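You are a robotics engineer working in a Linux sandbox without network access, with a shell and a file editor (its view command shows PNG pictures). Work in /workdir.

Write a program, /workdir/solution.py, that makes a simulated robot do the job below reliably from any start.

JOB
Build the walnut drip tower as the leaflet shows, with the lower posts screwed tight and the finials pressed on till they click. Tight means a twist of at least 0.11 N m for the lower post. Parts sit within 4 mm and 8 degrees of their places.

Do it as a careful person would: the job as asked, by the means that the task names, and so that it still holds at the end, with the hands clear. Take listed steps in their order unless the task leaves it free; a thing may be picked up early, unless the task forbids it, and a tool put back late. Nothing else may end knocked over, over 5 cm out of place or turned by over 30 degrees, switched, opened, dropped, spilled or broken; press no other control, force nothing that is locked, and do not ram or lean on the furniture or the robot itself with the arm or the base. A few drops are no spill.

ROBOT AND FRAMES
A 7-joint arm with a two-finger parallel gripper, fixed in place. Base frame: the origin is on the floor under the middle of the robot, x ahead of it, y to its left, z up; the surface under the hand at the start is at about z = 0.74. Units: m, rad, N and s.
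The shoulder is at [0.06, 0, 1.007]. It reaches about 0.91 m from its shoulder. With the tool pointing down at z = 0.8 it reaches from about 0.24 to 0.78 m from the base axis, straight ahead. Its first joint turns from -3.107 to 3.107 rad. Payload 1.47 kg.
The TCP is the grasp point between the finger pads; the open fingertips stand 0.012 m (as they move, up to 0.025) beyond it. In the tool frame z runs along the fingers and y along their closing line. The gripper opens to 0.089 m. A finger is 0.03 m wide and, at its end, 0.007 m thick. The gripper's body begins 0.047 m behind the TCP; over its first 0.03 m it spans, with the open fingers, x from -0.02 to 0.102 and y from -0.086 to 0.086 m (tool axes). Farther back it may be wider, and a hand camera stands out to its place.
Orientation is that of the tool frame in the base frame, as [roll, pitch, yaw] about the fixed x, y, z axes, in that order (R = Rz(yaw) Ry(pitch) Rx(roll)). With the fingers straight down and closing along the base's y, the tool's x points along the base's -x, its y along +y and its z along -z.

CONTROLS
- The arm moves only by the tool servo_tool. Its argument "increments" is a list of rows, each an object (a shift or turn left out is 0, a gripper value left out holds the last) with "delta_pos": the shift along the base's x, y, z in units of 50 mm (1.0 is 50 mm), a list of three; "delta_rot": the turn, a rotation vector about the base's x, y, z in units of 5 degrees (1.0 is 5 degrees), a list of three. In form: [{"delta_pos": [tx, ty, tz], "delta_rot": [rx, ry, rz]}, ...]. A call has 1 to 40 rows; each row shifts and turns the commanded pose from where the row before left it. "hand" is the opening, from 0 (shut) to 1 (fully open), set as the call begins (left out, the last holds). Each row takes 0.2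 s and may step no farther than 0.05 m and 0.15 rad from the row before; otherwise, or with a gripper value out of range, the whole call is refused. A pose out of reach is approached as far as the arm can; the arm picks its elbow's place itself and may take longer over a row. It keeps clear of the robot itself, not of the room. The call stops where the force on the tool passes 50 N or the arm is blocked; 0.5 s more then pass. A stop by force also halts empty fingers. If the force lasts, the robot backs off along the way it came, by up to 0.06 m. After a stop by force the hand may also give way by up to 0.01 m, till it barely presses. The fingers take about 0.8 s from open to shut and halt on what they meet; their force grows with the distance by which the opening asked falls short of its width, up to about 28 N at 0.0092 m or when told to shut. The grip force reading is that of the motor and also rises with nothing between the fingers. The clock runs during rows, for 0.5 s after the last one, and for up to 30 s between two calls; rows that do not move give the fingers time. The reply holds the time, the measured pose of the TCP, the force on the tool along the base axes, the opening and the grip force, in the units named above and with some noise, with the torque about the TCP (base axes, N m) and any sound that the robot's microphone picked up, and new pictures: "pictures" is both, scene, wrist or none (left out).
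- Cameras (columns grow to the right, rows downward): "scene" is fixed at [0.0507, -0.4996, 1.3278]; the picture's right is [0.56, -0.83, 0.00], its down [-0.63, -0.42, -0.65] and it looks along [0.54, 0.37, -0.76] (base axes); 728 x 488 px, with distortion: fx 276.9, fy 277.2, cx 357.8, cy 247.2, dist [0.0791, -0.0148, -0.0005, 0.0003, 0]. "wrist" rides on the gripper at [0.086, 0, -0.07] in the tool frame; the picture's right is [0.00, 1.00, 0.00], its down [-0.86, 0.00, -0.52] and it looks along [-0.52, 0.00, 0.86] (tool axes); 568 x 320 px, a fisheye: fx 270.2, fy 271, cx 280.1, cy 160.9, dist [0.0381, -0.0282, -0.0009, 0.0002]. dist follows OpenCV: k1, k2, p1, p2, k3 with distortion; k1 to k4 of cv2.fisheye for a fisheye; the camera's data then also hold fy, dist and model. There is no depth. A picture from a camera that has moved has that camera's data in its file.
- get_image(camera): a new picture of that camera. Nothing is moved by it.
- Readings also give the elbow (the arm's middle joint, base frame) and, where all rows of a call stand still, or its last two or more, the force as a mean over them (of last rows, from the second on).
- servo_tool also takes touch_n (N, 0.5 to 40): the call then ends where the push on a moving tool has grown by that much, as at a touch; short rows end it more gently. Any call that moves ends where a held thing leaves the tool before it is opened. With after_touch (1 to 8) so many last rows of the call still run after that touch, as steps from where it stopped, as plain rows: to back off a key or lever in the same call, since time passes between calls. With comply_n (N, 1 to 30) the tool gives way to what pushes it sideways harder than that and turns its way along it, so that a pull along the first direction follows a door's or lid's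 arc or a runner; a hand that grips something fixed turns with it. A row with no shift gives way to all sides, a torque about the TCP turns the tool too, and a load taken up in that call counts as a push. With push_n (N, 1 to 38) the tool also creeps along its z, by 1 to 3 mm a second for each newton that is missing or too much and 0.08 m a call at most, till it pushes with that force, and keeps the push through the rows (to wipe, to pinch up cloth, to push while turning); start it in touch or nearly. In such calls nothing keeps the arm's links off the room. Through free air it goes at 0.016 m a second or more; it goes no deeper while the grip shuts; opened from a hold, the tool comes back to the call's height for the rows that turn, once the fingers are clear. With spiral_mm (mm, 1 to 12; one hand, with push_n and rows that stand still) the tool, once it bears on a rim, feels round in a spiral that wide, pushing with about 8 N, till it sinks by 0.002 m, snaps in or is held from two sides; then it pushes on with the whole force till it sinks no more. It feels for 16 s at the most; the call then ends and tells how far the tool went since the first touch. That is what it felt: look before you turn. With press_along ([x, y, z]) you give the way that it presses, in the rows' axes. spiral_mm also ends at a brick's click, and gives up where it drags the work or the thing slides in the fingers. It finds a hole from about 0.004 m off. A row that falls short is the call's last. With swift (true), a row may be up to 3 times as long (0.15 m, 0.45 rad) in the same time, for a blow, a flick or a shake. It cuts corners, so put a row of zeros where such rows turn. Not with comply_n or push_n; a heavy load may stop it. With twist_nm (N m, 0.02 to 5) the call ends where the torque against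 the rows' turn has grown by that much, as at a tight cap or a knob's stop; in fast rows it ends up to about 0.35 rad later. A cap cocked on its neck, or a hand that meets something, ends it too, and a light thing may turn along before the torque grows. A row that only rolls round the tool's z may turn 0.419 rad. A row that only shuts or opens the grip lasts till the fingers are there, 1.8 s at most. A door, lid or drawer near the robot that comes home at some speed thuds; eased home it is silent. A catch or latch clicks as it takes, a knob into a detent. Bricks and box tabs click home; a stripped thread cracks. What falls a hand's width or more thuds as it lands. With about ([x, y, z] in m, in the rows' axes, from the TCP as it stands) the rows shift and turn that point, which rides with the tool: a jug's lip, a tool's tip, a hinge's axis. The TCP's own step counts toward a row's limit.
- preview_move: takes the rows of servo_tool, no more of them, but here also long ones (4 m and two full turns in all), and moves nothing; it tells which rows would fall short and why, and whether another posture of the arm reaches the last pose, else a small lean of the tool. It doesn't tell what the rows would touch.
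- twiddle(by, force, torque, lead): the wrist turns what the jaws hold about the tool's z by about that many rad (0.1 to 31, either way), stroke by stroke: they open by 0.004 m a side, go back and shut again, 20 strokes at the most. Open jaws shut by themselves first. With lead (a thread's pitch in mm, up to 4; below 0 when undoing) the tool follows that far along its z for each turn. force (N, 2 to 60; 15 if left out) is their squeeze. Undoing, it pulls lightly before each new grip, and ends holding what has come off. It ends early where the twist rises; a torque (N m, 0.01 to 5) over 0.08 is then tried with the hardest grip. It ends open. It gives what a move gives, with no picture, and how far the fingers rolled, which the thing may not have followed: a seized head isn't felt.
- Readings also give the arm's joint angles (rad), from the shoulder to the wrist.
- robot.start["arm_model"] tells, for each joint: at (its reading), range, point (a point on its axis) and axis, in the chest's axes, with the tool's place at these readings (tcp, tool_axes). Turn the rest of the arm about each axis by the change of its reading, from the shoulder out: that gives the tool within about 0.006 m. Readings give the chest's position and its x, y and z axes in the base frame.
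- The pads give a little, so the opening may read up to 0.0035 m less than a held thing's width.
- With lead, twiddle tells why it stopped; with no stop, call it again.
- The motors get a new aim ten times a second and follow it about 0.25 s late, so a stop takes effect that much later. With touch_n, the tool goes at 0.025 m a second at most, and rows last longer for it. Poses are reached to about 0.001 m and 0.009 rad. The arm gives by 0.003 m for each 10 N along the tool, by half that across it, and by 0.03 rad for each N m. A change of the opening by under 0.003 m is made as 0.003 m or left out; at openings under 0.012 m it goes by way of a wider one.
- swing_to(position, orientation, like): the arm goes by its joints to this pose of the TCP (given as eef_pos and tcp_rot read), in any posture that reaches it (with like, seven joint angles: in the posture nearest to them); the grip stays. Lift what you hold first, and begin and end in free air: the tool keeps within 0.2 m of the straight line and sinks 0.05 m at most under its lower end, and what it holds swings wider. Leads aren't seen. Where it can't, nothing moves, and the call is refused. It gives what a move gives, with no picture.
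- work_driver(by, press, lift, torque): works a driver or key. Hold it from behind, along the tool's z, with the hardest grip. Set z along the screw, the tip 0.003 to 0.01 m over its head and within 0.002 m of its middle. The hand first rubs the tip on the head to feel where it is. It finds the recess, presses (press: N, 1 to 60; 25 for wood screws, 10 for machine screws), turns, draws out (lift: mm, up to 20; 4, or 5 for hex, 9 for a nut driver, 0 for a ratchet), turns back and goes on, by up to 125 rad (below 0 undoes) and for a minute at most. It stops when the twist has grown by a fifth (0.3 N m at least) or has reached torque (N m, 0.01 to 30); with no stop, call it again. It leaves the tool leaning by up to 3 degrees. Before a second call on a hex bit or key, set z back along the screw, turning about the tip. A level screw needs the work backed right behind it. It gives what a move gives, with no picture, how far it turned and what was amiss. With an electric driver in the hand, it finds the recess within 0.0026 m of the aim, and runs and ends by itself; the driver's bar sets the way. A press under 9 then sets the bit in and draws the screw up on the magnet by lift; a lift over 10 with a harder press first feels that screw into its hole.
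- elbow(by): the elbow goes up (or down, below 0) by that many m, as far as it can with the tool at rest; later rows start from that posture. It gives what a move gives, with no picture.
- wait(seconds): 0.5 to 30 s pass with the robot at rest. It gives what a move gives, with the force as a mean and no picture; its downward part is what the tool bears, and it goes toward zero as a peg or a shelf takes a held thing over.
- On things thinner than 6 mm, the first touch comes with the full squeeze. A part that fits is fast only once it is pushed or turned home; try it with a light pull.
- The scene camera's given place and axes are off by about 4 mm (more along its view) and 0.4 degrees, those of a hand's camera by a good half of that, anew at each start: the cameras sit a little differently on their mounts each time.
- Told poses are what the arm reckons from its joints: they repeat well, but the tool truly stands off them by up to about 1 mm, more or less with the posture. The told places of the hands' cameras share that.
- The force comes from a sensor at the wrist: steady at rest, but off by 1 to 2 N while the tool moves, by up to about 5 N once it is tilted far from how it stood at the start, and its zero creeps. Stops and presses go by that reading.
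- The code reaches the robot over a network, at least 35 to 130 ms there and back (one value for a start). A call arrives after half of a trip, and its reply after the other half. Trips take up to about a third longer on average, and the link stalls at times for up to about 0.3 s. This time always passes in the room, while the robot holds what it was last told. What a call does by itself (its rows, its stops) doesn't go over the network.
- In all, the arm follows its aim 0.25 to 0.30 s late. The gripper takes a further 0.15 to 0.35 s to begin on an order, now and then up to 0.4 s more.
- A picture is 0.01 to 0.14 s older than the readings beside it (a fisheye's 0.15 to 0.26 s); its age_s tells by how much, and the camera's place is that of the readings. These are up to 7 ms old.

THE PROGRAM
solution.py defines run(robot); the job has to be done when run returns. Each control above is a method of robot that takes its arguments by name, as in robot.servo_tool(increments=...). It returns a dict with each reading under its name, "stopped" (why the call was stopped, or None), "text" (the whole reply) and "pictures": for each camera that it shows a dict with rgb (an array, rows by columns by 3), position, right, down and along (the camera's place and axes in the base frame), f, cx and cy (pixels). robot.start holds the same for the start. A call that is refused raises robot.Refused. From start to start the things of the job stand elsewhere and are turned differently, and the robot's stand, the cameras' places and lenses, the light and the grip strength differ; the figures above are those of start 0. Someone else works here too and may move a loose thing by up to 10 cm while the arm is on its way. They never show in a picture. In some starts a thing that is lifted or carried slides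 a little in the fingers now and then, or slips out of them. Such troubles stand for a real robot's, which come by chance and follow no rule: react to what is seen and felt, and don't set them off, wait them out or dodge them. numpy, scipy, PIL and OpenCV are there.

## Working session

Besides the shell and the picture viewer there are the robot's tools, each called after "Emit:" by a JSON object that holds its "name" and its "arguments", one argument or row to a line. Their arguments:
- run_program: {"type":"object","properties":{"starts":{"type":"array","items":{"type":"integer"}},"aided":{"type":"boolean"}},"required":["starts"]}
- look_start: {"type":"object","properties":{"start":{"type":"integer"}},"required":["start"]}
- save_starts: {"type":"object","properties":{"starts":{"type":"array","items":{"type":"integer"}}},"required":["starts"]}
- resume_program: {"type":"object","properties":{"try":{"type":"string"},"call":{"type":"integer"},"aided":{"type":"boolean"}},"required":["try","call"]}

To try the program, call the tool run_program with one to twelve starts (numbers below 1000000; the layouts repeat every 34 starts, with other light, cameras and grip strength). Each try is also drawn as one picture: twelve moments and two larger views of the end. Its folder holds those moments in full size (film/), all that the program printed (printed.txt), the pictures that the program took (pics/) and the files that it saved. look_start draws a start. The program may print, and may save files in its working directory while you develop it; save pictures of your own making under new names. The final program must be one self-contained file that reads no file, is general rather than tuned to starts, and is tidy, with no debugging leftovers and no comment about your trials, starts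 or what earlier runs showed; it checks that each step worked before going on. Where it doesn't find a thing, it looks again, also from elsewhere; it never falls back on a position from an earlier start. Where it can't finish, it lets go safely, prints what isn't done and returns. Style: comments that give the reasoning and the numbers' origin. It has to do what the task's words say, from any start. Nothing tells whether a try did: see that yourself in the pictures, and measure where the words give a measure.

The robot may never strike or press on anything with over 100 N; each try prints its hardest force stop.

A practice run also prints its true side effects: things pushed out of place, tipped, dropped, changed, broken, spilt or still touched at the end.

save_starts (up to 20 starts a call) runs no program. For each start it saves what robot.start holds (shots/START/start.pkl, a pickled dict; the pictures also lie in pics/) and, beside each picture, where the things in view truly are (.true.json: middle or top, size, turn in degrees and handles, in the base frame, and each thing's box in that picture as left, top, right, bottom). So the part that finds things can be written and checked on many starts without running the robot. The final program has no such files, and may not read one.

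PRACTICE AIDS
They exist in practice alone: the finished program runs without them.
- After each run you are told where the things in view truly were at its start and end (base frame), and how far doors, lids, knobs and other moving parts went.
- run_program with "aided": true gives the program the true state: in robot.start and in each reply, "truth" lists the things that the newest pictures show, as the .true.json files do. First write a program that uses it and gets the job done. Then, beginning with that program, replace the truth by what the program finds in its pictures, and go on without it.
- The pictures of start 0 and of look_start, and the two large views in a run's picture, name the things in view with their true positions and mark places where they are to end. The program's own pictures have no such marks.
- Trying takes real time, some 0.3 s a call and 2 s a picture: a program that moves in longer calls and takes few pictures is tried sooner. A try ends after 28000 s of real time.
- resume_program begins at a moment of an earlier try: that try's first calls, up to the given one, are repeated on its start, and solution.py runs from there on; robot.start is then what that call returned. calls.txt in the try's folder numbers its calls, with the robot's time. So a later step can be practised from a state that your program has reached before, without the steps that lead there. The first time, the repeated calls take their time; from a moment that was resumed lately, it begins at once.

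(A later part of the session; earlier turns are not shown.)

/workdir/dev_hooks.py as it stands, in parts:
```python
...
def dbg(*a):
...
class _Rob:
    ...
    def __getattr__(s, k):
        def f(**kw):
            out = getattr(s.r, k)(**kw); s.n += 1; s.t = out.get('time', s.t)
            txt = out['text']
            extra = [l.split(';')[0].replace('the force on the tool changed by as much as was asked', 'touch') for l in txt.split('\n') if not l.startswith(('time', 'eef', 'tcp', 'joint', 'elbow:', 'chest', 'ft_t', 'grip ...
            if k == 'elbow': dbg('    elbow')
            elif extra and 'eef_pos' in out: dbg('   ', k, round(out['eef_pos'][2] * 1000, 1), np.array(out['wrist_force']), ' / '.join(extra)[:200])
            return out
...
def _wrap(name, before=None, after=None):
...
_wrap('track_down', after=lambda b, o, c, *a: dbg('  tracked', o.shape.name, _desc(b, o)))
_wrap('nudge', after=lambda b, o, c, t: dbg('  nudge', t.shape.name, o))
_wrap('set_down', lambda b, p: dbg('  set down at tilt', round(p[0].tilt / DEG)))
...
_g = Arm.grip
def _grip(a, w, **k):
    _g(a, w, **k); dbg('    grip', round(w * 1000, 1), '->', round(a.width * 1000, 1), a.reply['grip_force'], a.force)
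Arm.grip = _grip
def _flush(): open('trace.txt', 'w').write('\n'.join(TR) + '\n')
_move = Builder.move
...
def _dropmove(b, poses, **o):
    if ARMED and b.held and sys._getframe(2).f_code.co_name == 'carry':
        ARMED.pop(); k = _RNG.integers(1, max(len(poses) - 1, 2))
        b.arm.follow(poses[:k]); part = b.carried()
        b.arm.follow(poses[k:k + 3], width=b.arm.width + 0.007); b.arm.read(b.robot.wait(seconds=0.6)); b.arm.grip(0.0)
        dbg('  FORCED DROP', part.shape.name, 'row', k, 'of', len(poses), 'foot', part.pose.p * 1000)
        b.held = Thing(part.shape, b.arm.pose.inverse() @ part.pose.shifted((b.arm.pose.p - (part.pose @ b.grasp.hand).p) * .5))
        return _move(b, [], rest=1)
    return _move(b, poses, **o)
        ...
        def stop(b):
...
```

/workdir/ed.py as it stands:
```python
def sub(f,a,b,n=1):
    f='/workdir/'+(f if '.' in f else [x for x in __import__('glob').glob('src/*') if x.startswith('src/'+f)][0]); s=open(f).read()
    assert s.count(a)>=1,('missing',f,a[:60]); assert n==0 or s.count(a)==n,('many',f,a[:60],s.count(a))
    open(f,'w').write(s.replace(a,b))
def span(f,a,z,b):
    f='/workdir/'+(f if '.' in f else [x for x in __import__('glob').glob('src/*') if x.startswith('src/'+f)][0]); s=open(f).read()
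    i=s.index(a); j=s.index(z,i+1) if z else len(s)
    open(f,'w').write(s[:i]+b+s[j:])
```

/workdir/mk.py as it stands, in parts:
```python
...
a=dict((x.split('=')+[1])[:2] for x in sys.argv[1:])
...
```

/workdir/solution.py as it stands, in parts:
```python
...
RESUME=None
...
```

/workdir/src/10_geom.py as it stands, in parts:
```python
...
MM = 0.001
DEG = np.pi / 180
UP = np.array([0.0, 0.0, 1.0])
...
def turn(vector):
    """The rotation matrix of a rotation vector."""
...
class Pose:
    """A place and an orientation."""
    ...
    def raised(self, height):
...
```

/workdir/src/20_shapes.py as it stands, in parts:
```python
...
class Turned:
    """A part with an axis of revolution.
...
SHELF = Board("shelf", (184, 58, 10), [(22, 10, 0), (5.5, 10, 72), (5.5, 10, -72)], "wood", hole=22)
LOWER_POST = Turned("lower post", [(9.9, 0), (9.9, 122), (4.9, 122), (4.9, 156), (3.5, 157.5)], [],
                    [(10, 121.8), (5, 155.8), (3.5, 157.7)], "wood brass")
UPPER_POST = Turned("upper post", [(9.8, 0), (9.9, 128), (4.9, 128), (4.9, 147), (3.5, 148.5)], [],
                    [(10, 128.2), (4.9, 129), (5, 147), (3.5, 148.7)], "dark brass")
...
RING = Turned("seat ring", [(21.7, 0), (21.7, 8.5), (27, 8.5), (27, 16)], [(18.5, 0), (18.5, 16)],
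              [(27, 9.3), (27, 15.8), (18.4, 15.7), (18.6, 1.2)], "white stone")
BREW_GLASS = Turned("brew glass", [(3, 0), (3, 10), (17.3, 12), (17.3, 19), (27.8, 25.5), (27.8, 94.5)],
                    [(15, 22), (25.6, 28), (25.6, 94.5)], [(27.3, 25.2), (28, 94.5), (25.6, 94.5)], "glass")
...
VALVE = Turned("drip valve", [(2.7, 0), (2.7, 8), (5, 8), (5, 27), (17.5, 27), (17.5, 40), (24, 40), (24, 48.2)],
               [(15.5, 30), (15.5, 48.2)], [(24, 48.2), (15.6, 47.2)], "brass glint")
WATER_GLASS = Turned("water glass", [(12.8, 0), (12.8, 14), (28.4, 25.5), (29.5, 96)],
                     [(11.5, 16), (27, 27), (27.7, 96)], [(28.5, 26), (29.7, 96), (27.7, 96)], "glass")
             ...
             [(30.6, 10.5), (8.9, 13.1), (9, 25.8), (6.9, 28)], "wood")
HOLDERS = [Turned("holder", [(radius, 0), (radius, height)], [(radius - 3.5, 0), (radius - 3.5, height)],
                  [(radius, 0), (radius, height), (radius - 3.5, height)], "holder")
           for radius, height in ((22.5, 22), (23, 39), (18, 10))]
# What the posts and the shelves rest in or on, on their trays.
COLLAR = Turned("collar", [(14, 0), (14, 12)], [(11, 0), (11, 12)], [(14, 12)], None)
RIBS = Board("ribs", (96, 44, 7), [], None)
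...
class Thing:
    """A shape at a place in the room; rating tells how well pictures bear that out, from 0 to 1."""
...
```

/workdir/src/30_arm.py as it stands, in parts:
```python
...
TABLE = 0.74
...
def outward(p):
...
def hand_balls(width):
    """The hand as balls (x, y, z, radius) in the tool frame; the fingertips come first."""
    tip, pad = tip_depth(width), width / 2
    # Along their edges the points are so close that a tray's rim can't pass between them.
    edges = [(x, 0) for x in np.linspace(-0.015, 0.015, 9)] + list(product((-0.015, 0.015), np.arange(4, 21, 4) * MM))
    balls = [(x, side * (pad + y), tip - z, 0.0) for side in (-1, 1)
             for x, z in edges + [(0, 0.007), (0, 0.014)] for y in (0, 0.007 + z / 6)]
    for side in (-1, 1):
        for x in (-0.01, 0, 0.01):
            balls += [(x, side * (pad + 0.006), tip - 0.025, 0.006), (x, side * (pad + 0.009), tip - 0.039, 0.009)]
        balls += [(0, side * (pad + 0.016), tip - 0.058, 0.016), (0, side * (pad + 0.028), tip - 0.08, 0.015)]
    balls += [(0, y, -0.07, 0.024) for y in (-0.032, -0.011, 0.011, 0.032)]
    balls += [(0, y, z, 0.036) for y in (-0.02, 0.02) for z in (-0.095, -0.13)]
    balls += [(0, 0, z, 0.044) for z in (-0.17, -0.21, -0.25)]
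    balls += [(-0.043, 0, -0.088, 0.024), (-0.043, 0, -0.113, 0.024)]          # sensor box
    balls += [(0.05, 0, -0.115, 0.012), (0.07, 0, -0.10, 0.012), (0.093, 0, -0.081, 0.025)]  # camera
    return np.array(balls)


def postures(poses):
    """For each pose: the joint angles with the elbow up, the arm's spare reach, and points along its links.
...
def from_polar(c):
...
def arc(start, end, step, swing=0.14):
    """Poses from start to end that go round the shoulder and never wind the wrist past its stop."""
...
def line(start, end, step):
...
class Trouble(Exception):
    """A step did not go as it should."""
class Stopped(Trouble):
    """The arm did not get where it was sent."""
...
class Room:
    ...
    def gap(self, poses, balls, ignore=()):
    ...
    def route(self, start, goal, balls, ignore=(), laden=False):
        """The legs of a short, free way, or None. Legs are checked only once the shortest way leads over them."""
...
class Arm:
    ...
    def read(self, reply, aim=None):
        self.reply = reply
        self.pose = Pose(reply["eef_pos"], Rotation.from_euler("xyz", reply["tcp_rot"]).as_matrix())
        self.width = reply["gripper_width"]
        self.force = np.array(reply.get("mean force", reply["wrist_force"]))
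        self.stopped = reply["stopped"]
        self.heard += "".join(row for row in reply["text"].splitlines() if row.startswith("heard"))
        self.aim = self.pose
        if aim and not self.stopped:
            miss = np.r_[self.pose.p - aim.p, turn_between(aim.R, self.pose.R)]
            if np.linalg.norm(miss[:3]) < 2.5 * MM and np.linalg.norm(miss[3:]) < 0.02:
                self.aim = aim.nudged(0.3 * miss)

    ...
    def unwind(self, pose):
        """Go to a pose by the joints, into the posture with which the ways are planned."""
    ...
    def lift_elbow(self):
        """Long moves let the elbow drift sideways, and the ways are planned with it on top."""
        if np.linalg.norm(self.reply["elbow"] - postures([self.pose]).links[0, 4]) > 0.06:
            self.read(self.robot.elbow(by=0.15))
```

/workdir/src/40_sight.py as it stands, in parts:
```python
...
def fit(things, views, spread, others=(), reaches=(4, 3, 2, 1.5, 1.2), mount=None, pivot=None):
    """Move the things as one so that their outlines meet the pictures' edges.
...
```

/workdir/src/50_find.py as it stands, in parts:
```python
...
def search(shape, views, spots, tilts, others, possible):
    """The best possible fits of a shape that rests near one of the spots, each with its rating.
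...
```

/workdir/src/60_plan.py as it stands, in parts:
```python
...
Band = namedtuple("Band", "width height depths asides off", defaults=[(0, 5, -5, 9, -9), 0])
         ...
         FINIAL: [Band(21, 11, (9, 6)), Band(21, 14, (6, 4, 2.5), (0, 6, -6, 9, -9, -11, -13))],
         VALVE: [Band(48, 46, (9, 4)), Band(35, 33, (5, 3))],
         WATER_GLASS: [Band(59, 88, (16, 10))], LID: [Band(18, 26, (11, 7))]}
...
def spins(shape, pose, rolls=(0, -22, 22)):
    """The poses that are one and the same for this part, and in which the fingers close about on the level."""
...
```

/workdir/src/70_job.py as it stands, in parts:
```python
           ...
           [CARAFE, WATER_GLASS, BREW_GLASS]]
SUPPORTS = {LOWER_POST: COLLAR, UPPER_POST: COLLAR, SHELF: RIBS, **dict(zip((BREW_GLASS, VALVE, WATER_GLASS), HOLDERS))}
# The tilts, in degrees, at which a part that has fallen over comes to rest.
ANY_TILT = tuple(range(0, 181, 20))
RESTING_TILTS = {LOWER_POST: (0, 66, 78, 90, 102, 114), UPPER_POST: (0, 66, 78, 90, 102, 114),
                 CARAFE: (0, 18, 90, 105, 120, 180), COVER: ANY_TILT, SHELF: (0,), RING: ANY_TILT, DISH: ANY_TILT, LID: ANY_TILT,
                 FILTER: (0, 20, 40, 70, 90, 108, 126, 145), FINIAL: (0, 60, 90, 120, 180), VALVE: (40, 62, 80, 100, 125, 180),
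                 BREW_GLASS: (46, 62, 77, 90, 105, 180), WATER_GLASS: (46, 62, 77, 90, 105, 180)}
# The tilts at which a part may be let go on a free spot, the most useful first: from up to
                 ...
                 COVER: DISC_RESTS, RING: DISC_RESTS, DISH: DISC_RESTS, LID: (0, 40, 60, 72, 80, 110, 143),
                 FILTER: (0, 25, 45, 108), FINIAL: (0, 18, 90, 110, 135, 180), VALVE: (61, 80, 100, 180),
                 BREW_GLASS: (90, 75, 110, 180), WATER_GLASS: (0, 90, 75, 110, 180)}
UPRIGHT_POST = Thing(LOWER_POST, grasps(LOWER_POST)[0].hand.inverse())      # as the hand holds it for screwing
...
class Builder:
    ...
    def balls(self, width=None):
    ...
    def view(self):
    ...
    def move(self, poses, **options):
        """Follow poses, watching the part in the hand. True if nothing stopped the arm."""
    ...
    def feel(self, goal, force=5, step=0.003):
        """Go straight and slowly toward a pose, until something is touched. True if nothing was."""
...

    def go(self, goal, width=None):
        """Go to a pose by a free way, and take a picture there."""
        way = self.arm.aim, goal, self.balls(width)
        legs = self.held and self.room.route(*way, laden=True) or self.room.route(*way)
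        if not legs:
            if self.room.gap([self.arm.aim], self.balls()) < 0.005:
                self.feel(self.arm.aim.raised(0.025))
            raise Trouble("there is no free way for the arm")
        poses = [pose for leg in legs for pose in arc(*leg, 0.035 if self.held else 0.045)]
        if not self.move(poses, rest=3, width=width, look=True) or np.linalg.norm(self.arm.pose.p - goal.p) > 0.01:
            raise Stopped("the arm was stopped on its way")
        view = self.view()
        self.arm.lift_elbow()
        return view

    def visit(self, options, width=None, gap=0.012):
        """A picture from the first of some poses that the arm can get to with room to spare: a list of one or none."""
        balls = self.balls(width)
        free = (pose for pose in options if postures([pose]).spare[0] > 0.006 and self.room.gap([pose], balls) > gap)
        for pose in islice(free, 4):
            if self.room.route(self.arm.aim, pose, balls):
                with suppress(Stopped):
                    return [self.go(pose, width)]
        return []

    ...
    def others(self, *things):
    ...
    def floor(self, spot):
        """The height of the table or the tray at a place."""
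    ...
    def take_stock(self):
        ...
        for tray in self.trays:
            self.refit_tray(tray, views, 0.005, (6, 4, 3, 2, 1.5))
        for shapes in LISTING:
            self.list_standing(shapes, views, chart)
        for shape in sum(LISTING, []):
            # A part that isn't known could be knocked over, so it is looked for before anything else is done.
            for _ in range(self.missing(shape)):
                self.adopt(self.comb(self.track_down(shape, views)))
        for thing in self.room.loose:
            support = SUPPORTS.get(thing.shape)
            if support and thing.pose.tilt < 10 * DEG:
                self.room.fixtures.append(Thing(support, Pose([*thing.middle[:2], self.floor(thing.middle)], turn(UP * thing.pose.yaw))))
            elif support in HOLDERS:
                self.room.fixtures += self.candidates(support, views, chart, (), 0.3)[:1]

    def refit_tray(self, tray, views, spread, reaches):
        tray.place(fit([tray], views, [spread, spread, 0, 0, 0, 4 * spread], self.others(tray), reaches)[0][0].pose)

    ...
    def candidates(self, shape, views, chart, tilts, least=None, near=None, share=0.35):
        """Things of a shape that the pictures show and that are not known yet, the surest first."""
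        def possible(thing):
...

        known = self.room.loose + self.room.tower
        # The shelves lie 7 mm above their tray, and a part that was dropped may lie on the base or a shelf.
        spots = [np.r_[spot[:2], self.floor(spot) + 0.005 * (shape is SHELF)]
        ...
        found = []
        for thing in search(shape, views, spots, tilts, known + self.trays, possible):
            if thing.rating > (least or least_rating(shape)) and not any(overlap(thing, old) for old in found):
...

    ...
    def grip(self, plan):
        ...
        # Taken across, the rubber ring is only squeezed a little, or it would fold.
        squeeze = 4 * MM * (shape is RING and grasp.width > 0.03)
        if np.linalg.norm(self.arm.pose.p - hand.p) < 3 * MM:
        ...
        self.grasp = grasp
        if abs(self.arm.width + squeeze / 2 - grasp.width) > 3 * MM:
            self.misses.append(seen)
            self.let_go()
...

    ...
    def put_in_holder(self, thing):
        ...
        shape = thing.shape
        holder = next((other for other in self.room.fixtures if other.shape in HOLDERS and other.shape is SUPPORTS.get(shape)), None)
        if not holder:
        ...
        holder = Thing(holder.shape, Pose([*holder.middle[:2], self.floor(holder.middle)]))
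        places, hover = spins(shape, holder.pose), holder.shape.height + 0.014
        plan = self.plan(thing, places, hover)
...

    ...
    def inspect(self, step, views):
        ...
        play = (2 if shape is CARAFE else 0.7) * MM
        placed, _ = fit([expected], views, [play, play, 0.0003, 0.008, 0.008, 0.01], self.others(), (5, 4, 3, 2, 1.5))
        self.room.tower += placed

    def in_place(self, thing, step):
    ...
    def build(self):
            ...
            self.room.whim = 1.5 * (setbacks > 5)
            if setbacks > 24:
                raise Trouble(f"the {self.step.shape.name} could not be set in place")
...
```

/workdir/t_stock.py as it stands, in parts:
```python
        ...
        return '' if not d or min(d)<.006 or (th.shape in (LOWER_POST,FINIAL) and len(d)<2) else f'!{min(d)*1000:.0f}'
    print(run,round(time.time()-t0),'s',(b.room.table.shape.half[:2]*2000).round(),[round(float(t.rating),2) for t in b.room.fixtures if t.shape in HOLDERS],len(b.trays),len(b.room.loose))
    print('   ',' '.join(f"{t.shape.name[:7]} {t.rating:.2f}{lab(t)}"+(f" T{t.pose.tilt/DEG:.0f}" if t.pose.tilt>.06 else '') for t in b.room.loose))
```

```bash
cd /workdir; cp -r src /tmp/src_bak4; cat > /tmp/e.py <<'E'
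from ed import *
# fingers: mid-thickness points
sub('30','''             for x, z in edges + [(0, 0.007), (0, 0.014)] for y in (0, 0.007 + z / 6)]
''','''             for x, z in edges + [(0, 0.007), (0, 0.014)] for y in np.linspace(0, 0.007 + z / 6, 2 if z else 3)]
''')
sub('30','''        self.width = reply["gripper_width"]
''','''        self.width = reply["gripper_width"]
        # Where the upper arm passes the vertical, the first and third joints may each take half a turn.
        self.wound = abs(reply["joint angles"][2]) > 1.2
''')
sub('30','''        if np.linalg.norm(self.reply["elbow"] - postures([self.pose]).links[0, 4]) > 0.06:''','''        if np.linalg.norm(self.reply["elbow"] - postures([self.pose]).links[0, 4]) > 0.05:''')
span('70','    def go(self, goal, width=None):','    def visit(','''    def travel(self, goal, width):
        """Go to a pose by a free way, in stretches short enough to keep the elbow in check. True if it was reached."""
        way = self.arm.aim, goal, self.balls(width)
        legs = self.held and self.room.route(*way, laden=True) or self.room.route(*way)
        if not legs:
            if self.room.gap([self.arm.aim], self.balls()) < 0.005:
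                self.feel(self.arm.aim.raised(0.025))
            raise Trouble("there is no free way for the arm")
        poses = [pose for leg in legs for pose in arc(*leg, 0.035 if self.held else 0.045)]
        for stretch in np.array_split(poses, np.ceil(len(poses) / 12)):
            if not self.move([*line(self.arm.aim, stretch[0], 0.048), *stretch[1:]], rest=2, width=width):
                return False
            self.arm.lift_elbow()
        return np.linalg.norm(self.arm.pose.p - goal.p) < 0.01

    def untangle(self, width):
        """Wound up, the arm reckons its pose up to 4 mm wrong and soon meets a joint's stop.

        It unwinds high up and 0.42 m out, where the upper arm stands upright and the hand hardly moves.
        """
        spots = (from_polar([outward(self.arm.pose.p) + aside, 0.42, height, 0, 0, 0])
                 for aside in (0, -0.3, 0.3, -0.6, 0.6) for height in (1.25, 1.32))
        spot = next((spot for spot in spots if self.room.gap([spot], self.balls(width)) > 0.049), None)
        if spot and (self.travel(spot, width) or self.room.gap([self.arm.pose], self.balls()) > 0.049):
            self.arm.unwind(spot)

    def go(self, goal, width=None):
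        """Go to a pose, arrive there in the posture that is planned with, and take a picture."""
        for _ in range(3):
            if self.arm.wound:
                self.untangle(width)
            arrived = self.travel(goal, width)
            if not self.arm.wound:
                break
        if not arrived:
            raise Stopped("the arm was stopped on its way")
        self.move([goal], rest=1, look=True)
        return self.view()

''')
# holders
sub('70','''SUPPORTS = {LOWER_POST: COLLAR, UPPER_POST: COLLAR, SHELF: RIBS, **dict(zip((BREW_GLASS, VALVE, WATER_GLASS), HOLDERS))}
''','''SUPPORTS = {LOWER_POST: COLLAR, UPPER_POST: COLLAR, SHELF: RIBS}
''')
span('20','HOLDERS = [','# What the posts','''# The sleeves on the trays in which these parts can stand; the tallest, which is the easiest to tell, comes first.
HOLDERS = {part: Turned("holder", [(radius, 0), (radius, height)], [(radius - 3.5, 0), (radius - 3.5, height)],
                        [(radius, 0), (radius, height), (radius - 3.5, height)], "holder")
           for part, radius, height in ((VALVE, 23, 39), (BREW_GLASS, 22.5, 22), (WATER_GLASS, 18, 10))}
''')
span('70','''        for thing in self.room.loose:
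            support = SUPPORTS''','    def refit_tray','''        self.room.fixtures += [self.beneath(thing, SUPPORTS[thing.shape]) for thing in self.room.loose
                               if thing.shape in SUPPORTS and thing.pose.tilt < 20 * DEG]
        for shape, holder in HOLDERS.items():
            # A holder that isn't seen standing empty has its part in it.
            found = self.candidates(holder, views, chart, (), 0.3)
            found += [self.beneath(thing, holder) for thing in self.room.loose
                      if thing.shape is shape and thing.pose.tilt < 20 * DEG]
            self.room.fixtures += [thing for thing in found if self.floor(thing.middle) > TABLE][:1]

    def beneath(self, thing, shape):
        return Thing(shape, Pose([*thing.pose.p[:2], self.floor(thing.pose.p)], turn(UP * thing.pose.yaw)))

''')
sub('70','''        known = self.room.loose + self.room.tower
''','''        known = self.others(*self.trays) if shape in HOLDERS.values() else self.room.loose + self.room.tower
''')
sub('70','search(shape, views, spots, tilts, known + self.trays, possible)','search(shape, views, spots, tilts, self.room.things, possible)')
span('70','''        holder = next((other for other in self.room.fixtures''','''        places, hover = spins(shape, holder.pose)''','''        holder = next((other for other in self.room.fixtures if other.shape is HOLDERS.get(shape)), None)
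        if not holder or thing.pose.tilt < 8 * DEG and np.linalg.norm((thing.middle - holder.middle)[:2]) < 0.01:
            return False
        holder = self.beneath(holder, holder.shape)
''')
# z pinned
sub('70','''        self.room.tower += placed
''','''        self.room.tower.append(Thing(shape, placed.pose.raised(expected.pose.p[2] - placed.pose.p[2])))
''')
sub('70','placed, _ = fit([expected], views, [play','(placed,), _ = fit([expected], views, [play')
sub('60','VALVE: [Band(48, 46, (9, 4)),','VALVE: [Band(48, 46, (9, 4, 3)),')
sub('70','if setbacks > 24:','if setbacks > 30:')
sub('70','''RESTING_TILTS = {LOWER_POST: (0, 66, 78, 90, 102, 114), UPPER_POST: (0, 66, 78, 90, 102, 114),''','''RESTING_TILTS = {LOWER_POST: (0, 14, 66, 78, 90, 102, 114), UPPER_POST: (0, 14, 66, 78, 90, 102, 114),''')
sub('70','BREW_GLASS: (46, 62, 77, 90, 105, 180), WATER_GLASS: (46, 62, 77, 90, 105, 180)}','BREW_GLASS: (20, 46, 62, 77, 90, 105, 180), WATER_GLASS: (20, 46, 62, 77, 90, 105, 180)}')
sub('70','VALVE: (61, 80, 100, 180),','VALVE: (0, 61, 80, 100, 180),')
sub('70','BREW_GLASS: (90, 75, 110, 180), WATER','BREW_GLASS: (0, 90, 75, 110, 180), WATER')
E
python3 /tmp/e.py; grep -n "HOLDERS" src/*.py dev_hooks.py; sed -n 140,262p src/40_sight.py
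```

```text
src/20_shapes.py:185:HOLDERS = {part: Turned("holder", [(radius, 0), (radius, height)], [(radius - 3.5, 0), (radius - 3.5, height)],
src/70_job.py:228:        for shape, holder in HOLDERS.items():
src/70_job.py:257:        known = self.others(*self.trays) if shape in HOLDERS.values() else self.room.loose + self.room.tower
src/70_job.py:609:        holder = next((other for other in self.room.fixtures if other.shape is HOLDERS.get(shape)), None)
dev_hooks.py:10:    key = sh.name if sh.name in _SH else (('holder', HOLDERS.index(sh)) if sh in HOLDERS else (type(sh).__name__, sh.name, tuple(sh.half * 2000)))
dev_hooks.py:15:    sh = _SH[key] if isinstance(key, str) else HOLDERS[key[1]] if key[0] == 'holder' else {'Tray': Tray, 'Board': Board}[key[0]](key[1], key[2], [], None)
dev_hooks.py:28:    b.holders = [t for t in b.room.fixtures if t.shape in HOLDERS]; b.misses = []
dev_hooks.py:90:    dbg('fix', b.camera.fix * 1000, 'trays', len(b.trays), 'holders', sum(t.shape in HOLDERS for t in b.room.fixtures), 'clutter', [(t.shape.half[:2] * 2000).round().tolist() for t in b.room.fixtures if t.shape.name == 'bin'])
            steps = np.maximum(along[near] - bound, 1.5 * MM)[:, None] + np.arange(0, 2 * bound, 2.5 * MM)
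            inside = thing.distance(points[near, None] + steps[..., None] * rays[near, None])
            behind[near] = inside.min(1) < -0.6 * MM
    return behind


def outline(things, view, others=()):
    """The points of the things' edges that a picture should show, and their tangents."""
    eye, edges = view.lens().p, []
    for thing in things:
        points, tangents = thing.shape.contour(thing.pose.local(eye))
        if tint_of(thing) == "glass":
            # Of a lying glass, only the edges on the near side and on the near end show.
            facing = unit(thing.pose.local(eye) - points) * (points - thing.shape.middle)
            near = (facing[:, :2].sum(1) > -0.15 * np.hypot(*points.T[:2])) | (facing[:, 2] > 0)
            points, tangents = points[near], tangents[near]
        edges.append((thing.pose.apply(points), tangents @ thing.pose.R.T))
    points, tangents = joined(edges)
    keep = view.shows(view.project(points))
    keep[keep] = ~hidden(points[keep], eye, [*things, *others])
    return points[keep], tangents[keep]


def find_edges(view, points, tangents, reach, glass):
    """The picture's edges within reach (pixels) across an outline: places, normals, weights, offsets."""
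    uv = view.project(points)
    along = unit(view.project(points + 1e-4 * tangents) - uv)
    normal = along[:, ::-1] * [1, -1]
    steps = np.arange(-reach - 2, reach + 2.01, 0.25)
    across = uv[:, None] + steps[:, None] * normal[:, None]
    strips = [view.at(view.tone, across + side * along[:, None], cv2.INTER_CUBIC) for side in (-1, 0, 1)]
    slope = np.linalg.norm(ndimage.gaussian_filter1d(sum(strips) / 3, 2.2, axis=1, order=1), axis=2) * 4
    askew = np.linalg.norm(ndimage.gaussian_filter1d(strips[2] - strips[0], 2.2, axis=1), axis=2) / 2
    peak = (slope >= np.roll(slope, 1, 1)) & (slope > np.roll(slope, -1, 1)) & (abs(steps) <= reach)
    strength = peak * view.shows(across) * slope ** 2 / (slope ** 2 + 4 * askew ** 2 + 4 * view.grain)
    if glass:
        strength *= 0.3 + 0.7 * faintness(slope)
    best = np.clip((strength * np.exp(-(steps / reach) ** 2)).argmax(1), 1, len(steps) - 2)
    rows = np.arange(len(uv))
    a, b, c = (slope[rows, best + k] for k in (-1, 0, 1))
    offset = steps[best] + 0.25 * np.clip(0.5 * (a - c) / np.minimum(a - 2 * b + c, -1e-6), -1, 1)
    return uv + offset[:, None] * normal, normal, strength[rows, best], offset


def fit(things, views, spread, others=(), reaches=(4, 3, 2, 1.5, 1.2), mount=None, pivot=None):
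    """Move the things as one so that their outlines meet the pictures' edges.

    spread holds how far they may be off: three shifts and three turns in the frame
    of pivot, or else about the first one's middle. With mount, a like spread for
    the camera, its error is found as well. Returns the moved things, and the
    share of their outlines that then lies on edges.
    """
    camera, pivot = views[0].camera, pivot or Pose(things[0].middle)
    glass = tint_of(things[0]) == "glass"
    sigma = np.r_[spread, np.zeros(6) if mount is None else mount]
    free, x, told = np.flatnonzero(sigma), np.zeros(12), camera.fix

    def motion(x):
        return pivot @ Pose(x[:3], turn(x[3:6])) @ pivot.inverse()

    def sightings(reach):
        moved = [Thing(thing.shape, motion(x) @ thing.pose) for thing in things]
        seen = []
        for view in views:
            points, tangents = outline(moved, view, others)
            if len(points):
                seen.append((view, motion(x).local(points), *find_edges(view, points, tangents, reach, glass)))
        return moved, seen

    def misses(x):
        move = motion(x)
        return np.concatenate([((view.project(move.apply(points), view.lens(told + x[6:])) - uv) * normal).sum(1)
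                               for view, points, uv, normal, _, _ in seen])

    for reach in reaches:
        _, seen = sightings(reach)
        if not seen:
            return things, 0.0
        strength = np.concatenate([s[4] for s in seen])
        miss = misses(x)
        slopes = np.column_stack([(misses(x + np.eye(12)[k] * sigma[k] * 0.01) - miss) / 0.01 for k in free])
        step = np.zeros(len(free))
        for _ in range(4):
            # Neighbouring points err alike, so each counts as if it were a whole pixel unsure.
            weight = strength / (1 + ((miss + slopes @ step) / (0.35 * reach)) ** 2)
            step = -np.linalg.solve(slopes.T @ (weight[:, None] * slopes) + np.eye(len(free)),
                                    slopes.T @ (weight * miss) + x[free] / sigma[free])
        x[free] += step * sigma[free]
        camera.fix = told + x[6:]
    moved, seen = sightings(1.2)
    hits = [strength * np.exp(-offset ** 2) for *_, strength, offset in seen]
    return moved, sum(h.sum() for h in hits) / (sum(map(len, hits)) + 10)


def best_views(views, point, count):
    """The pictures that show a point largest and most squarely."""
    def merit(view):
        around = point + 0.025 * np.array([(0, 0, 0), (1, 0, 0), (-1, 0, 0), (0, 1, 0), (0, -1, 0)])
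        line_of_sight = view.told.p - point
        return view.shows(view.project(around)).mean() * line_of_sight[2] / (line_of_sight @ line_of_sight)
    merits = np.array([merit(view) for view in views])
    return [views[k] for k in np.argsort(-merits)[:count] if merits[k] > max(0.3 * merits.max(), 0)]


def match(thing, views, offsets, blur=0):
    """How well a thing's outline and colour fit the pictures, for each of some small offsets."""
    def look_up(image, points):
        uv = view.project(points + MM * np.eye(4, 3, -1)[:, None])
        moved = uv[0] + np.tensordot(offsets / MM, uv[1:] - uv[0], 1)
        cells = ((moved + 0.5) * view.ZOOM).astype(np.int32)
        rows = image.reshape(image.shape[0] * image.shape[1], -1)
        return rows.take(cells[..., 1] * image.shape[1] + cells[..., 0], 0, mode="clip").reshape(len(offsets), -1)

    edge_sum, colour_sum, count = np.zeros(len(offsets)), 0, 10
    for view in views:
        points, tangents = outline([thing], view)
        if len(points):
            edges, mask = view.field(tint_of(thing), blur)
            facing = -(unit(view.project(points + 1e-4 * tangents) - view.project(points)) @ [1, -1j]) ** 2
            edge_sum += look_up(edges, points) @ np.c_[facing.real, -facing.imag].astype(np.float32).ravel() / 127
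            colour_sum += look_up(mask, thing.pose.apply(thing.shape.core[:50])).mean(1) * len(points)
            count += len(points)
    return edge_sum / count * (0.3 + 0.7 * (colour_sum / count) ** 2)
```

```bash
cd /workdir; export OMP_NUM_THREADS=1; cat > /tmp/e.py <<'E'
from ed import *
sub('70','np.array_split(poses, np.ceil(len(poses) / 12))','np.array_split(poses, (len(poses) + 11) // 12)')
sub('70','self.move([goal], rest=1, look=True)','self.move(line(self.arm.aim, goal, 0.02), rest=1, look=True)')
sub('70','''        if abs(self.arm.width + squeeze / 2 - grasp.width) > 3 * MM:
''','''        # The pads give by up to 3 mm; a wider reading means that they hold something else as well.
        if not -3 * MM < self.arm.width + squeeze - grasp.width < 1.5 * MM + squeeze:
''')
s=open('dev_hooks.py').read()
s=s.replace("_SH = {","_HL = [HOLDERS[k] for k in (BREW_GLASS, VALVE, WATER_GLASS)]\n_SH = {",1)
s=s.replace("HOLDERS.index(sh)) if sh in HOLDERS","_HL.index(sh)) if sh in _HL").replace("HOLDERS[key[1]]","_HL[key[1]]").replace("t.shape in HOLDERS]","t.shape in _HL]")
s=s.replace("sum(t.shape in HOLDERS for t in b.room.fixtures)","[((t.middle * 1000).round().astype(int).tolist(), round(float(t.rating), 2)) for t in b.room.fixtures if t.shape in _HL]")
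s=s.replace("sys._getframe(2).f_code.co_name == 'carry'","sys._getframe(3).f_code.co_name == 'carry'")
s=s.replace("if k == 'elbow': dbg('    elbow')","""if 'elbow' in out and 'eef_pos' in out:
                _p = Pose(out['eef_pos'], Rotation.from_euler('xyz', out['tcp_rot']).as_matrix()); _e = np.linalg.norm(out['elbow'] - postures([_p]).links[0, 4])
                if k == 'elbow': dbg('    elbow', round(s.e * 1000), '->', round(_e * 1000), 'q', np.round(out['joint angles'][:3], 2).tolist())
                s.e = _e
            if k == 'swing_to': dbg('    SWING q', np.round(out['joint angles'][:3], 2).tolist(), out['stopped'])
            if k == 'elbow': pass""")
s=s.replace("_wrap('nudge',","_wrap('untangle', lambda b, w: dbg('  UNTANGLE', b.arm.pose.p * 1000, np.round(b.arm.reply['joint angles'][:3], 2).tolist()))\n_wrap('put_in_holder', after=lambda b, o, c, t: o and dbg('  in holder', t.shape.name))\n_wrap('nudge',")
s=s.replace("'gripper', 'grip'","'grip'").replace("if not l.startswith(('time',","if not l.startswith(('hardest', 'stops so', 'time',")
open('dev_hooks.py','w').write(s)
E
python3 /tmp/e.py; sed -i 's/t.shape in HOLDERS\]/t.shape in _HL]/; s/print(run,round/print(run,[(t.middle[:2]*1000).round().astype(int).tolist() for t in b.room.fixtures if t.shape in _HL],round/' t_stock.py; sed -i "s/    print('   ',/    if 0: print('   ',/" t_stock.py
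(python3 t_stock.py 025_start101 025_start73 025_start79 023_start53 016_start1 018_start21 022_start29 > /tmp/h1.txt 2>&1 &  python3 t_stock.py 025_start90 025_start93 025_start95 025_start98 023_start58 022_start31 023_start41 > /tmp/h2.txt 2>&1; wait); cat /tmp/h1.txt /tmp/h2.txt
```

```text
Still running in the background as job /tmp/bash_jobs.1000/93223f6baee9 (pid 9265).
```

```bash
sleep 200; cat /tmp/h1.txt /tmp/h2.txt; ps aux | grep t_stock | head -3
```

```text
agent     9295  0.0  0.0   4320  2692 ?        S    14:50   0:00 grep t_stock
```

```bash
sleep 120; cat /tmp/h1.txt /tmp/h2.txt; ps aux | grep t_stock | wc -l
```

```text
025_start90 [[737, -78], [390, 418], [209, 363]] 246 s [ 509. 1315.] [0.42, 0.47, 0.48] 2 18
025_start93 [[358, -438], [471, 170], [303, 259]] 66 s [ 510. 1317.] [0.52, 0.4, 0.44] 2 18
025_start95 [[666, -6], [326, 492], [669, -3]] 65 s [ 510. 1312.] [0.56, 0.0, 0.42] 2 18
025_start98 [[415, -474], [520, 120], [354, 212]] 154 s [ 512. 1314.] [0.45, 0.51, 0.0] 2 18
023_start58 [[418, -474], [521, 122], [354, 211]] 68 s [ 510. 1311.] [0.6, 0.54, 0.0] 2 18
022_start31 [[418, -526], [519, 70], [356, 160]] 69 s [ 513. 1320.] [0.59, 0.0, 0.0] 2 18
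023_start41 [[417, -475], [522, 122], [355, 212]] 157 s [ 513. 1314.] [0.46, 0.45, 0.0] 2 18
2
```

```bash
cd /workdir; export OMP_NUM_THREADS=1; cat /tmp/h1.txt; cat > /tmp/e.py <<'E'
from ed import *
span('70','''        self.room.fixtures += [self.beneath(thing, SUPPORTS''','    def refit_tray','''        self.list_supports(views, chart)

    def list_supports(self, views, chart):
        """Add the collars and ribs under posts and shelves, and the holders: empty, or else with their parts in them."""
        standing = [thing for thing in self.room.loose if thing.pose.tilt < 20 * DEG]
        supports = [self.beneath(thing, SUPPORTS[thing.shape]) for thing in standing if thing.shape in SUPPORTS]
        for shape, holder in HOLDERS.items():
            found = self.candidates(holder, views, chart, (), 0.3) + [thing for thing in standing if thing.shape is shape]
            supports += [self.beneath(thing, holder) for thing in found if self.floor(thing.middle) > TABLE
                         and all(np.linalg.norm((thing.middle - old.middle)[:2]) > 0.03 for old in supports)][:1]
        self.room.fixtures += supports

    def beneath(self, thing, shape):
        return Thing(shape, Pose([*thing.pose.p[:2], self.floor(thing.pose.p)], turn(UP * thing.pose.yaw)))

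''')
sub('70','''self.others(*self.trays) if shape in HOLDERS.values() else self.room.loose + self.room.tower''','self.room.loose + self.room.tower')
sub('70','squeeze = 4 * MM * (shape is RING','squeeze = 12 * MM * (shape is RING')
s=open('dev_hooks.py').read()
s=s.replace("def _grip(a, w, **k):\n","def _grip(a, w, **k):\n    if RESUME and 0.025 < w < a.width - 0.012:\n        for d in (0.009, 0.006, 0.003): _g(a, w + d); a.read(a.robot.wait(seconds=0.5)); dbg('    PROBE', round((w + d) * 1000, 1), a.width, a.reply['grip_force'])\n")
open('dev_hooks.py','w').write(s)
E
python3 /tmp/e.py; pkill -f t_stock; python3 mk.py resume=025_start81:336
```

```text
(no output)
```

Emit:
{"name": "resume_program", "arguments": {
  "try": "025_start81",
  "call": 336,
  "aided": true
}}

```text
start 81: the program crashed; ended at 1200 s after 0 calls; force stops 0; side effects: none; picture: runs/026_start81/film.png
truly, at the start (base frame, m): walnut tower base middle [0.555, 0.36, 0.754], turned 75.0 degrees; upper post middle [0.431, 0.548, 0.82], turned -47.0 degrees; tower shelf middle [0.791, 0.19, 0.758], turned -45.0 degrees; white seat ring middle [0.629, 0.127, 0.754], turned -45.0 degrees; upper post middle [0.469, 0.508, 0.82], turned -47.0 degrees; tower shelf middle [0.733, 0.132, 0.758], turned -45.0 degrees; white seat ring middle [0.682, 0.074, 0.754], turned -45.0 degrees; drip carafe middle [0.284, 0.574, 0.796], turned -47.0 degrees; carafe cover middle [0.204, 0.52, 0.753], turned -47.0 degrees; brew glass middle [0.279, 0.319, 0.793], turned -162.0 degrees; stone filter middle [0.283, 0.458, 0.775], turned -47.0 degrees; shower dish middle [0.362, 0.226, 0.748], turned -54.0 degrees; drip valve middle [0.752, -0.142, 0.764], turned -4.0 degrees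; water glass middle [0.121, 0.477, 0.794], turned 81.0 degrees; tower lid middle [0.607, 0.041, 0.76], turned -45.0 degrees; lower post middle [0.325, 0.661, 0.824], turned -47.0 degrees
truly, at the end (base frame, m): walnut tower base middle [0.554, 0.361, 0.754], turned 75.0 degrees; upper post middle [0.536, 0.291, 0.964], turned -77.0 degrees; tower shelf middle [0.554, 0.361, 0.885], turned 75.0 degrees; white seat ring middle [0.752, 0.282, 0.764], turned 112.0 degrees; upper post middle [0.573, 0.43, 0.964], turned -66.0 degrees; tower shelf middle [0.554, 0.361, 1.023], turned 75.0 degrees; white seat ring middle [0.553, 0.36, 0.89], turned -17.0 degrees; drip carafe middle [0.554, 0.362, 0.808], turned -76.0 degrees; carafe cover middle [0.554, 0.362, 0.858], turned -84.0 degrees; brew glass middle [0.553, 0.361, 0.921], turned -176.0 degrees; stone filter middle [0.553, 0.361, 0.931], turned -71.0 degrees; shower dish middle [0.553, 0.362, 0.97], turned -66.0 degrees; drip valve middle [0.752, -0.142, 0.764], turned -4.0 degrees; water glass middle [0.121, 0.477, 0.794], turned 81.0 degrees; tower lid middle [0.607, 0.041, 0.76], turned -45.0 degrees; lower post middle [0.535, 0.291, 0.837], turned -104.0 degrees
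Traceback (most recent call last):
  File "solution.py", line 2295, in run
    _RNG = np.random.default_rng(int(abs(robot.start['pictures']['scene']['position'][0]) * 1e6))
                                         ~~~~~~~~~~~~~~~~~~~~~~~^^^^^^^^^
KeyError: 'scene'
```

```bash
cd /workdir; sed -i "s/robot.start\['pictures'\]\['scene'\]\['position'\]\[0\]/(robot.start['pictures'].get('scene') or {'position': [0.1]})['position'][0]/" dev_hooks.py; python3 mk.py resume=025_start81:336
```

```text
(no output)
```

Emit:
{"name": "resume_program", "arguments": {
  "try": "025_start81",
  "call": 336,
  "aided": true
}}

```text
start 81: the program ran to its end; ended at 3846 s after 891 calls; force stops 0; side effects: slowdrip seat on the floor; picture: runs/027_start81/film.png
truly, at the start (base frame, m): walnut tower base middle [0.555, 0.36, 0.754], turned 75.0 degrees; upper post middle [0.431, 0.548, 0.82], turned -47.0 degrees; tower shelf middle [0.791, 0.19, 0.758], turned -45.0 degrees; white seat ring middle [0.629, 0.127, 0.754], turned -45.0 degrees; upper post middle [0.469, 0.508, 0.82], turned -47.0 degrees; tower shelf middle [0.733, 0.132, 0.758], turned -45.0 degrees; white seat ring middle [0.682, 0.074, 0.754], turned -45.0 degrees; drip carafe middle [0.284, 0.574, 0.796], turned -47.0 degrees; carafe cover middle [0.204, 0.52, 0.753], turned -47.0 degrees; brew glass middle [0.279, 0.319, 0.793], turned -162.0 degrees; stone filter middle [0.283, 0.458, 0.775], turned -47.0 degrees; shower dish middle [0.362, 0.226, 0.748], turned -54.0 degrees; drip valve middle [0.752, -0.142, 0.764], turned -4.0 degrees; water glass middle [0.121, 0.477, 0.794], turned 81.0 degrees; tower lid middle [0.607, 0.041, 0.76], turned -45.0 degrees; lower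 post middle [0.325, 0.661, 0.824], turned -47.0 degrees
truly, at the end (base frame, m): walnut tower base middle [0.554, 0.361, 0.754], turned 75.0 degrees; upper post middle [0.536, 0.291, 0.964], turned -77.0 degrees; tower shelf middle [0.554, 0.361, 0.885], turned 75.0 degrees; upper post middle [0.573, 0.431, 0.964], turned -66.0 degrees; tower shelf middle [0.554, 0.361, 1.023], turned 75.0 degrees; white seat ring middle [0.553, 0.36, 0.89], turned -17.0 degrees; drip carafe middle [0.554, 0.362, 0.808], turned -76.0 degrees; carafe cover middle [0.554, 0.362, 0.858], turned -84.0 degrees; brew glass middle [0.553, 0.361, 0.921], turned -176.0 degrees; stone filter middle [0.553, 0.361, 0.931], turned -71.0 degrees; shower dish middle [0.553, 0.362, 0.97], turned -66.0 degrees; drip valve middle [0.752, -0.142, 0.764], turned -4.0 degrees; water glass middle [0.121, 0.477, 0.794], turned 81.0 degrees; tower lid middle [0.607, 0.041, 0.76], turned -45.0 degrees; lower post middle [0.535, 0.291, 0.837], turned -104.0 degrees; lower post middle [0.573, 0.43, 0.837], turned -71.0 degrees
Step 15: the seat ring sits too askew in the fingers.
Step 15: the seat ring was laid down to be taken anew.
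Step 15: the seat ring was laid down to be taken anew.
Step 15: the seat ring has slipped out of the fingers.
Step 15: the seat ring can't be grasped where it is.
Step 15: the seat ring can't be grasped where it is.
Step 15: the seat ring can't be grasped where it is.
Step 15: the seat ring can't be grasped where it is.
Step 15: the seat ring can't be grasped where it is.
Step 15: the seat ring can't be grasped where it is.
Step 15: the seat ring can't be grasped where it is.
Step 15: the seat ring can't be grasped where it is.
Step 15: the seat ring can't be grasped where it is.
Step 15: the seat ring can't be grasped where it is.
Step 15: the seat ring can't be grasped where it is.
Step 15: the seat ring can't be grasped where it is.
Giving up: the seat ring could not be set in place. Not in place: seat ring, drip valve, water glass, lid
```

```bash
cd /workdir; grep -v "refit\|grounded\|stopped in row.*touch\|remeasure" runs/027_start81/trace.txt | cut -c1-170 | head -110;  python3 tv.py 027_start81 "seat ring" | tail -20; grep -c elbow runs/027_start81/trace.txt; grep -i "untangle\|swing" runs/027_start81/trace.txt
```

```text
[336 0] ==== step 15 seat ring cpu 1 q3 0.386
[336 0] plan seat ring pick [87.4 67.6 -0.1] cost 3.03 4.67 at [750.8 280.7 764.2] tilt 180
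[338 1213]     elbow 200 -> 15 q [-0.07, 0.9, 0.11]
[346 1224]     PROBE 40.4 0.0408 0.5
[348 1226]     PROBE 37.4 0.0375 1.0
[350 1228]     PROBE 34.4 0.0351 1.4
[351 1230]     grip 31.4 -> 32.1 1.6 [-0.2  0.2  0.2]
[352 1232]   SLID [-13.5   0.4   9.5] [-0.  16.8 -0.1] support 0.37 w 0.0321 err [  0.4   2.3 -15.9] truetilt 180
[352 1232]   set down at tilt 72
[352 1232] PRINT Step 15: the seat ring sits too askew in the fingers.
[352 1232]   set down at tilt 180
[356 1244]   SLID [-16.6  -0.1  12.9] [ 0. -3.  0.] support 0.37 w 0.0321 err [  0.    1.5 -36. ] truetilt 164
[358 1248]     grip 55.4 -> 54.8 0.1 [-0.7  0.2  0. ]
[360 1252] PRINT Step 15: the seat ring was laid down to be taken anew.
[360 1252] hunt seat ring [332.9 427.5 754. ] cpu 13
[363 1259]     elbow 128 -> 29 q [1.0, -0.45, -0.21]
[373 1291]     elbow 52 -> 8 q [0.84, 0.4, 0.08]
[378 1301]   close 3 seat ring [332.6 425.9 748.1] tilt 0 r 0.70 err [-0.4 -1.1 -5.9] truetilt 180
[378 1301]   tracked seat ring [333.1 426.5 754.3] tilt 180 r 0.64 err [ 0.1 -0.5  0.3] truetilt 180
[378 1301]   FOUND [333.1 426.5 754.3] tilt 180 r 0.64 err [ 0.1 -0.5  0.3] truetilt 180 cpu 31
[378 1301] ==== step 15 seat ring cpu 32 q3 0.492
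[378 1301] plan seat ring pick [118.   67.5   0.1] cost 3.03 4.21 at [333.1 426.5 754.3] tilt 180
[382 1319]     elbow 76 -> 51 q [0.12, 0.57, 0.38]
[388 1327]     PROBE 40.4 0.0408 0.6
[390 1329]     PROBE 37.4 0.0373 0.7
[392 1332]     PROBE 34.4 0.0351 1.9
[393 1332]     grip 31.4 -> 32.1 2.7 [-0.5  0.   1.1]
[394 1334]   hold [0.5 0.2 0.3] [-0.  0. -0.] support 0.34 w 0.0321 err [ 1.  -2.4  0.6] truetilt 180
[394 1334]   set down at tilt 72
[397 1341]   hold [ 0.3 -0.3  0.3] [0. 0. 0.] support 0.39 w 0.0321 err [-0.3  1.2  0.2] truetilt 72
[400 1348]     grip 55.4 -> 54.8 0.1 [-0.8  0.4 -0.1]
[402 1352] PRINT Step 15: the seat ring was laid down to be taken anew.
[402 1352] hunt seat ring [301.1 438.1 771.5] cpu 41
[408 1362]     elbow 64 -> 19 q [1.16, -0.47, 0.13]
[417 1392]     elbow 59 -> 31 q [0.88, 0.41, 0.34]
[419 1396]   close 3 seat ring [300.  452.7 755.3] tilt 0 r 0.78 err [-1.  -1.3  1.3] truetilt 0
[419 1396]   tracked seat ring [301.  453.1 753.3] tilt 0 r 0.70 err [-0.  -0.9 -0.7] truetilt 0
[419 1396]   FOUND [301.  453.1 753.3] tilt 0 r 0.70 err [-0.  -0.9 -0.7] truetilt 0 cpu 57
[419 1396] ==== step 15 seat ring cpu 57 q3 0.478
[419 1396] plan seat ring pick [66.  -0.1  0. ] cost 0.0 0.01 at [301.  453.1 753.3] tilt 0
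[428 1413]     grip 0.0 -> 15.1 28.0 [-0.4  0.3 -0.2]
[429 1415]   hold [-0.2  0.4 -0.1] [-0.  -0.3  0. ] support 0.71 w 0.0151 err [0.2 0.3 1. ] truetilt 0
[430 1419]     servo_tool 1033.7 [-0.4  0.2 -0.4] heard: thud / stopped in row 10: the held thing left the tool
[431 1420]     wait 1033.7 [-0.5  0.3 -0.4] heard: thud, thud
[431 1420] PRINT Step 15: the seat ring has slipped out of the fingers.
[431 1420] hunt seat ring [ 443.7  376.5 1006.4] cpu 60
[445 1475]   close 3 seat ring [530.9 357.3 790.8] tilt 5 r 0.27 NOT TRUE
[445 1475]   tracked seat ring [533.1 358.7 786.4] tilt 163 r 0.22 NOT TRUE
[451 1492]     elbow 78 -> 24 q [1.23, -1.17, 0.06]
[458 1503]     elbow 58 -> 58 q [0.47, -1.17, -0.15]
[463 1511]     elbow 100 -> 59 q [-0.05, -1.18, -0.15]
[468 1519]     elbow 117 -> 118 q [-0.37, -1.21, -0.29]
[473 1558]     elbow 88 -> 71 q [0.26, -0.54, -0.47]
[475 1563]     elbow 115 -> 70 q [1.48, -0.45, -0.54]
[477 1567]   close 1 seat ring [389.6 844.3 791.2] tilt 115 r 0.47 NOT TRUE
[479 1570]   close 1 seat ring [362.6 855.9 759. ] tilt 43 r 0.39 NOT TRUE
[479 1570]   close 0 seat ring [565.6 357.3 764.7] tilt 1 r 0.26 NOT TRUE
[479 1570]   tracked seat ring [399.3 849.8 771.6] tilt 77 r 0.27 NOT TRUE
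[479 1570]   FOUND [399.3 849.8 771.6] tilt 77 r 0.27 NOT TRUE cpu 161
[479 1570] ==== step 15 seat ring cpu 161 q3 -0.735
[479 1570]   nudge seat ring False
[479 1570] PRINT Step 15: the seat ring can't be grasped where it is.
[479 1570] hunt seat ring [399.3 849.8 771.6] cpu 171
[481 1587]     elbow 148 -> 55 q [1.5, 0.51, -0.5]
[484 1590]     elbow 72 -> 56 q [1.76, 0.5, -0.49]
[487 1605]   close 1 seat ring [387.7 841.2 776.9] tilt 124 r 0.36 NOT TRUE
[489 1609]   close 1 seat ring [377.4 790.  761.8] tilt 59 r 0.30 NOT TRUE
[499 1637]   close 3 seat ring [331.6 744.5 761.1] tilt 62 r 0.27 NOT TRUE
[499 1637]   tracked seat ring [325.6 746.3 759.7] tilt 48 r 0.27 NOT TRUE
[503 1649]     elbow 57 -> 57 q [1.07, -1.18, 0.14]
[514 1667]     elbow 64 -> 65 q [-0.07, -1.18, -0.16]
[519 1675]     elbow 130 -> 130 q [-0.37, -1.22, -0.31]
[525 1717]     elbow 102 -> 79 q [0.53, -0.64, 0.4]
[530 1730]     elbow 97 -> 39 q [1.01, 0.78, 0.33]
[533 1736]     elbow 63 -> 54 q [0.92, 0.78, 0.57]
[535 1741]     elbow 54 -> 53 q [1.04, 0.86, 0.59]
[536 1742]   close 3 seat ring [310.  735.1 768.3] tilt 40 r 0.74 NOT TRUE
[538 1748]     elbow 74 -> 56 q [0.55, 0.43, 0.6]
[540 1752]   close 1 seat ring [359.3 786.1 760. ] tilt 42 r 0.61 NOT TRUE
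[542 1758]     elbow 60 -> 42 q [1.48, 0.82, -0.41]
[550 1775]   close 3 seat ring [235.6 676.1 747.1] tilt 1 r 0.29 NOT TRUE
[550 1775]   tracked seat ring [235.  675.1 767.9] tilt 9 r 0.24 NOT TRUE
[550 1775]   FOUND [325.6 746.3 759.7] tilt 48 r 0.27 NOT TRUE cpu 266
[550 1775] ==== step 15 seat ring cpu 266 q3 0.133
[550 1775]   nudge seat ring False
[550 1775] PRINT Step 15: the seat ring can't be grasped where it is.
[550 1775] hunt seat ring [325.6 746.3 759.7] cpu 282
[564 1838]   close 3 seat ring [184.4 709.3 797.7] tilt 66 r 0.45 NOT TRUE
[567 1846]   close 1 seat ring [128.1 827.5 785. ] tilt 118 r 0.32 NOT TRUE
[567 1846]   tracked seat ring [185.4 709.6 797.7] tilt 66 r 0.39 NOT TRUE
[571 1854]     elbow 65 -> 65 q [1.65, -1.18, -0.16]
[574 1858]     elbow 110 -> 85 q [1.2, -1.19, -0.21]
[579 1867]     elbow 121 -> 29 q [0.48, -1.17, -0.08]
[584 1875]     elbow 68 -> 4 q [-0.13, -1.16, -0.01]
[589 1883]     elbow 93 -> 93 q [-0.35, -1.19, -0.23]
[595 1925]     elbow 81 -> 50 q [0.59, -0.54, 0.3]
[603 1943]     elbow 77 -> 15 q [1.44, 0.82, 0.15]
[604 1944]   close 3 seat ring [183.4 699.2 764.3] tilt 60 r 0.42 NOT TRUE
[614 1970]   close 3 seat ring [254.9 673.9 762.3] tilt 46 r 0.41 NOT TRUE
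[624 1996]   close 3 seat ring [134.  748.7 763.4] tilt 60 r 0.39 NOT TRUE
[624 1996]   tracked seat ring [254.7 674.3 763.7] tilt 45 r 0.34 NOT TRUE
[624 1996]   FOUND [185.4 709.6 797.7] tilt 66 r 0.39 NOT TRUE cpu 373
[624 1996] ==== step 15 seat ring cpu 373 q3 0.387
[624 1996]   nudge seat ring False
[624 1996] PRINT Step 15: the seat ring can't be grasped where it is.
[624 1996] hunt seat ring [185.4 709.6 797.7] cpu 391
[638 2066]   close 3 seat ring [322.2 744.6 770. ] tilt 90 r 0.31 NOT TRUE
[642 2077]   close 1 seat ring [108.9 811.5 775.4] tilt 118 r 0.29 NOT TRUE
[642 2077]   tracked seat ring [108.  806.3 778.6] tilt 116 r 0.18 NOT TRUE
[648 2087]     elbow 58 -> 58 q [0.96, -1.18, -0.15]
339 visit<side_view<grip<take white seat ring [752, 282, 764] 180 | hand [678, 212, 811]
339 visit<side_view<grip<take white seat ring [553, 360, 890] 0 | hand [678, 212, 811]
352 take<put_aside<<genexpr><mou white seat ring [750, 283, 798] 180 | hand [750, 266, 823]
356 set_down<free_hand<<module>< white seat ring [333, 427, 794] 164 | hand [332, 435, 824]
359 let_go<set_down<free_hand<<m white seat ring [333, 427, 754] 180 | hand [328, 467, 816]
394 take<put_aside<<genexpr><mou white seat ring [332, 427, 789] 180 | hand [340, 412, 813]
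397 set_down<put_aside<<genexpr> white seat ring [301, 437, 797] 72 | hand [301, 466, 804]
401 let_go<set_down<put_aside<<g white seat ring [301, 454, 754] 0 | hand [300, 492, 805]
429 take<mount<<module><_run_cod white seat ring [301, 453, 788] 0 | hand [284, 461, 816]
452 visit<survey<comb<hunt white seat ring [450, 60, 8] 180 | hand [134, 283, 1046]
100
```

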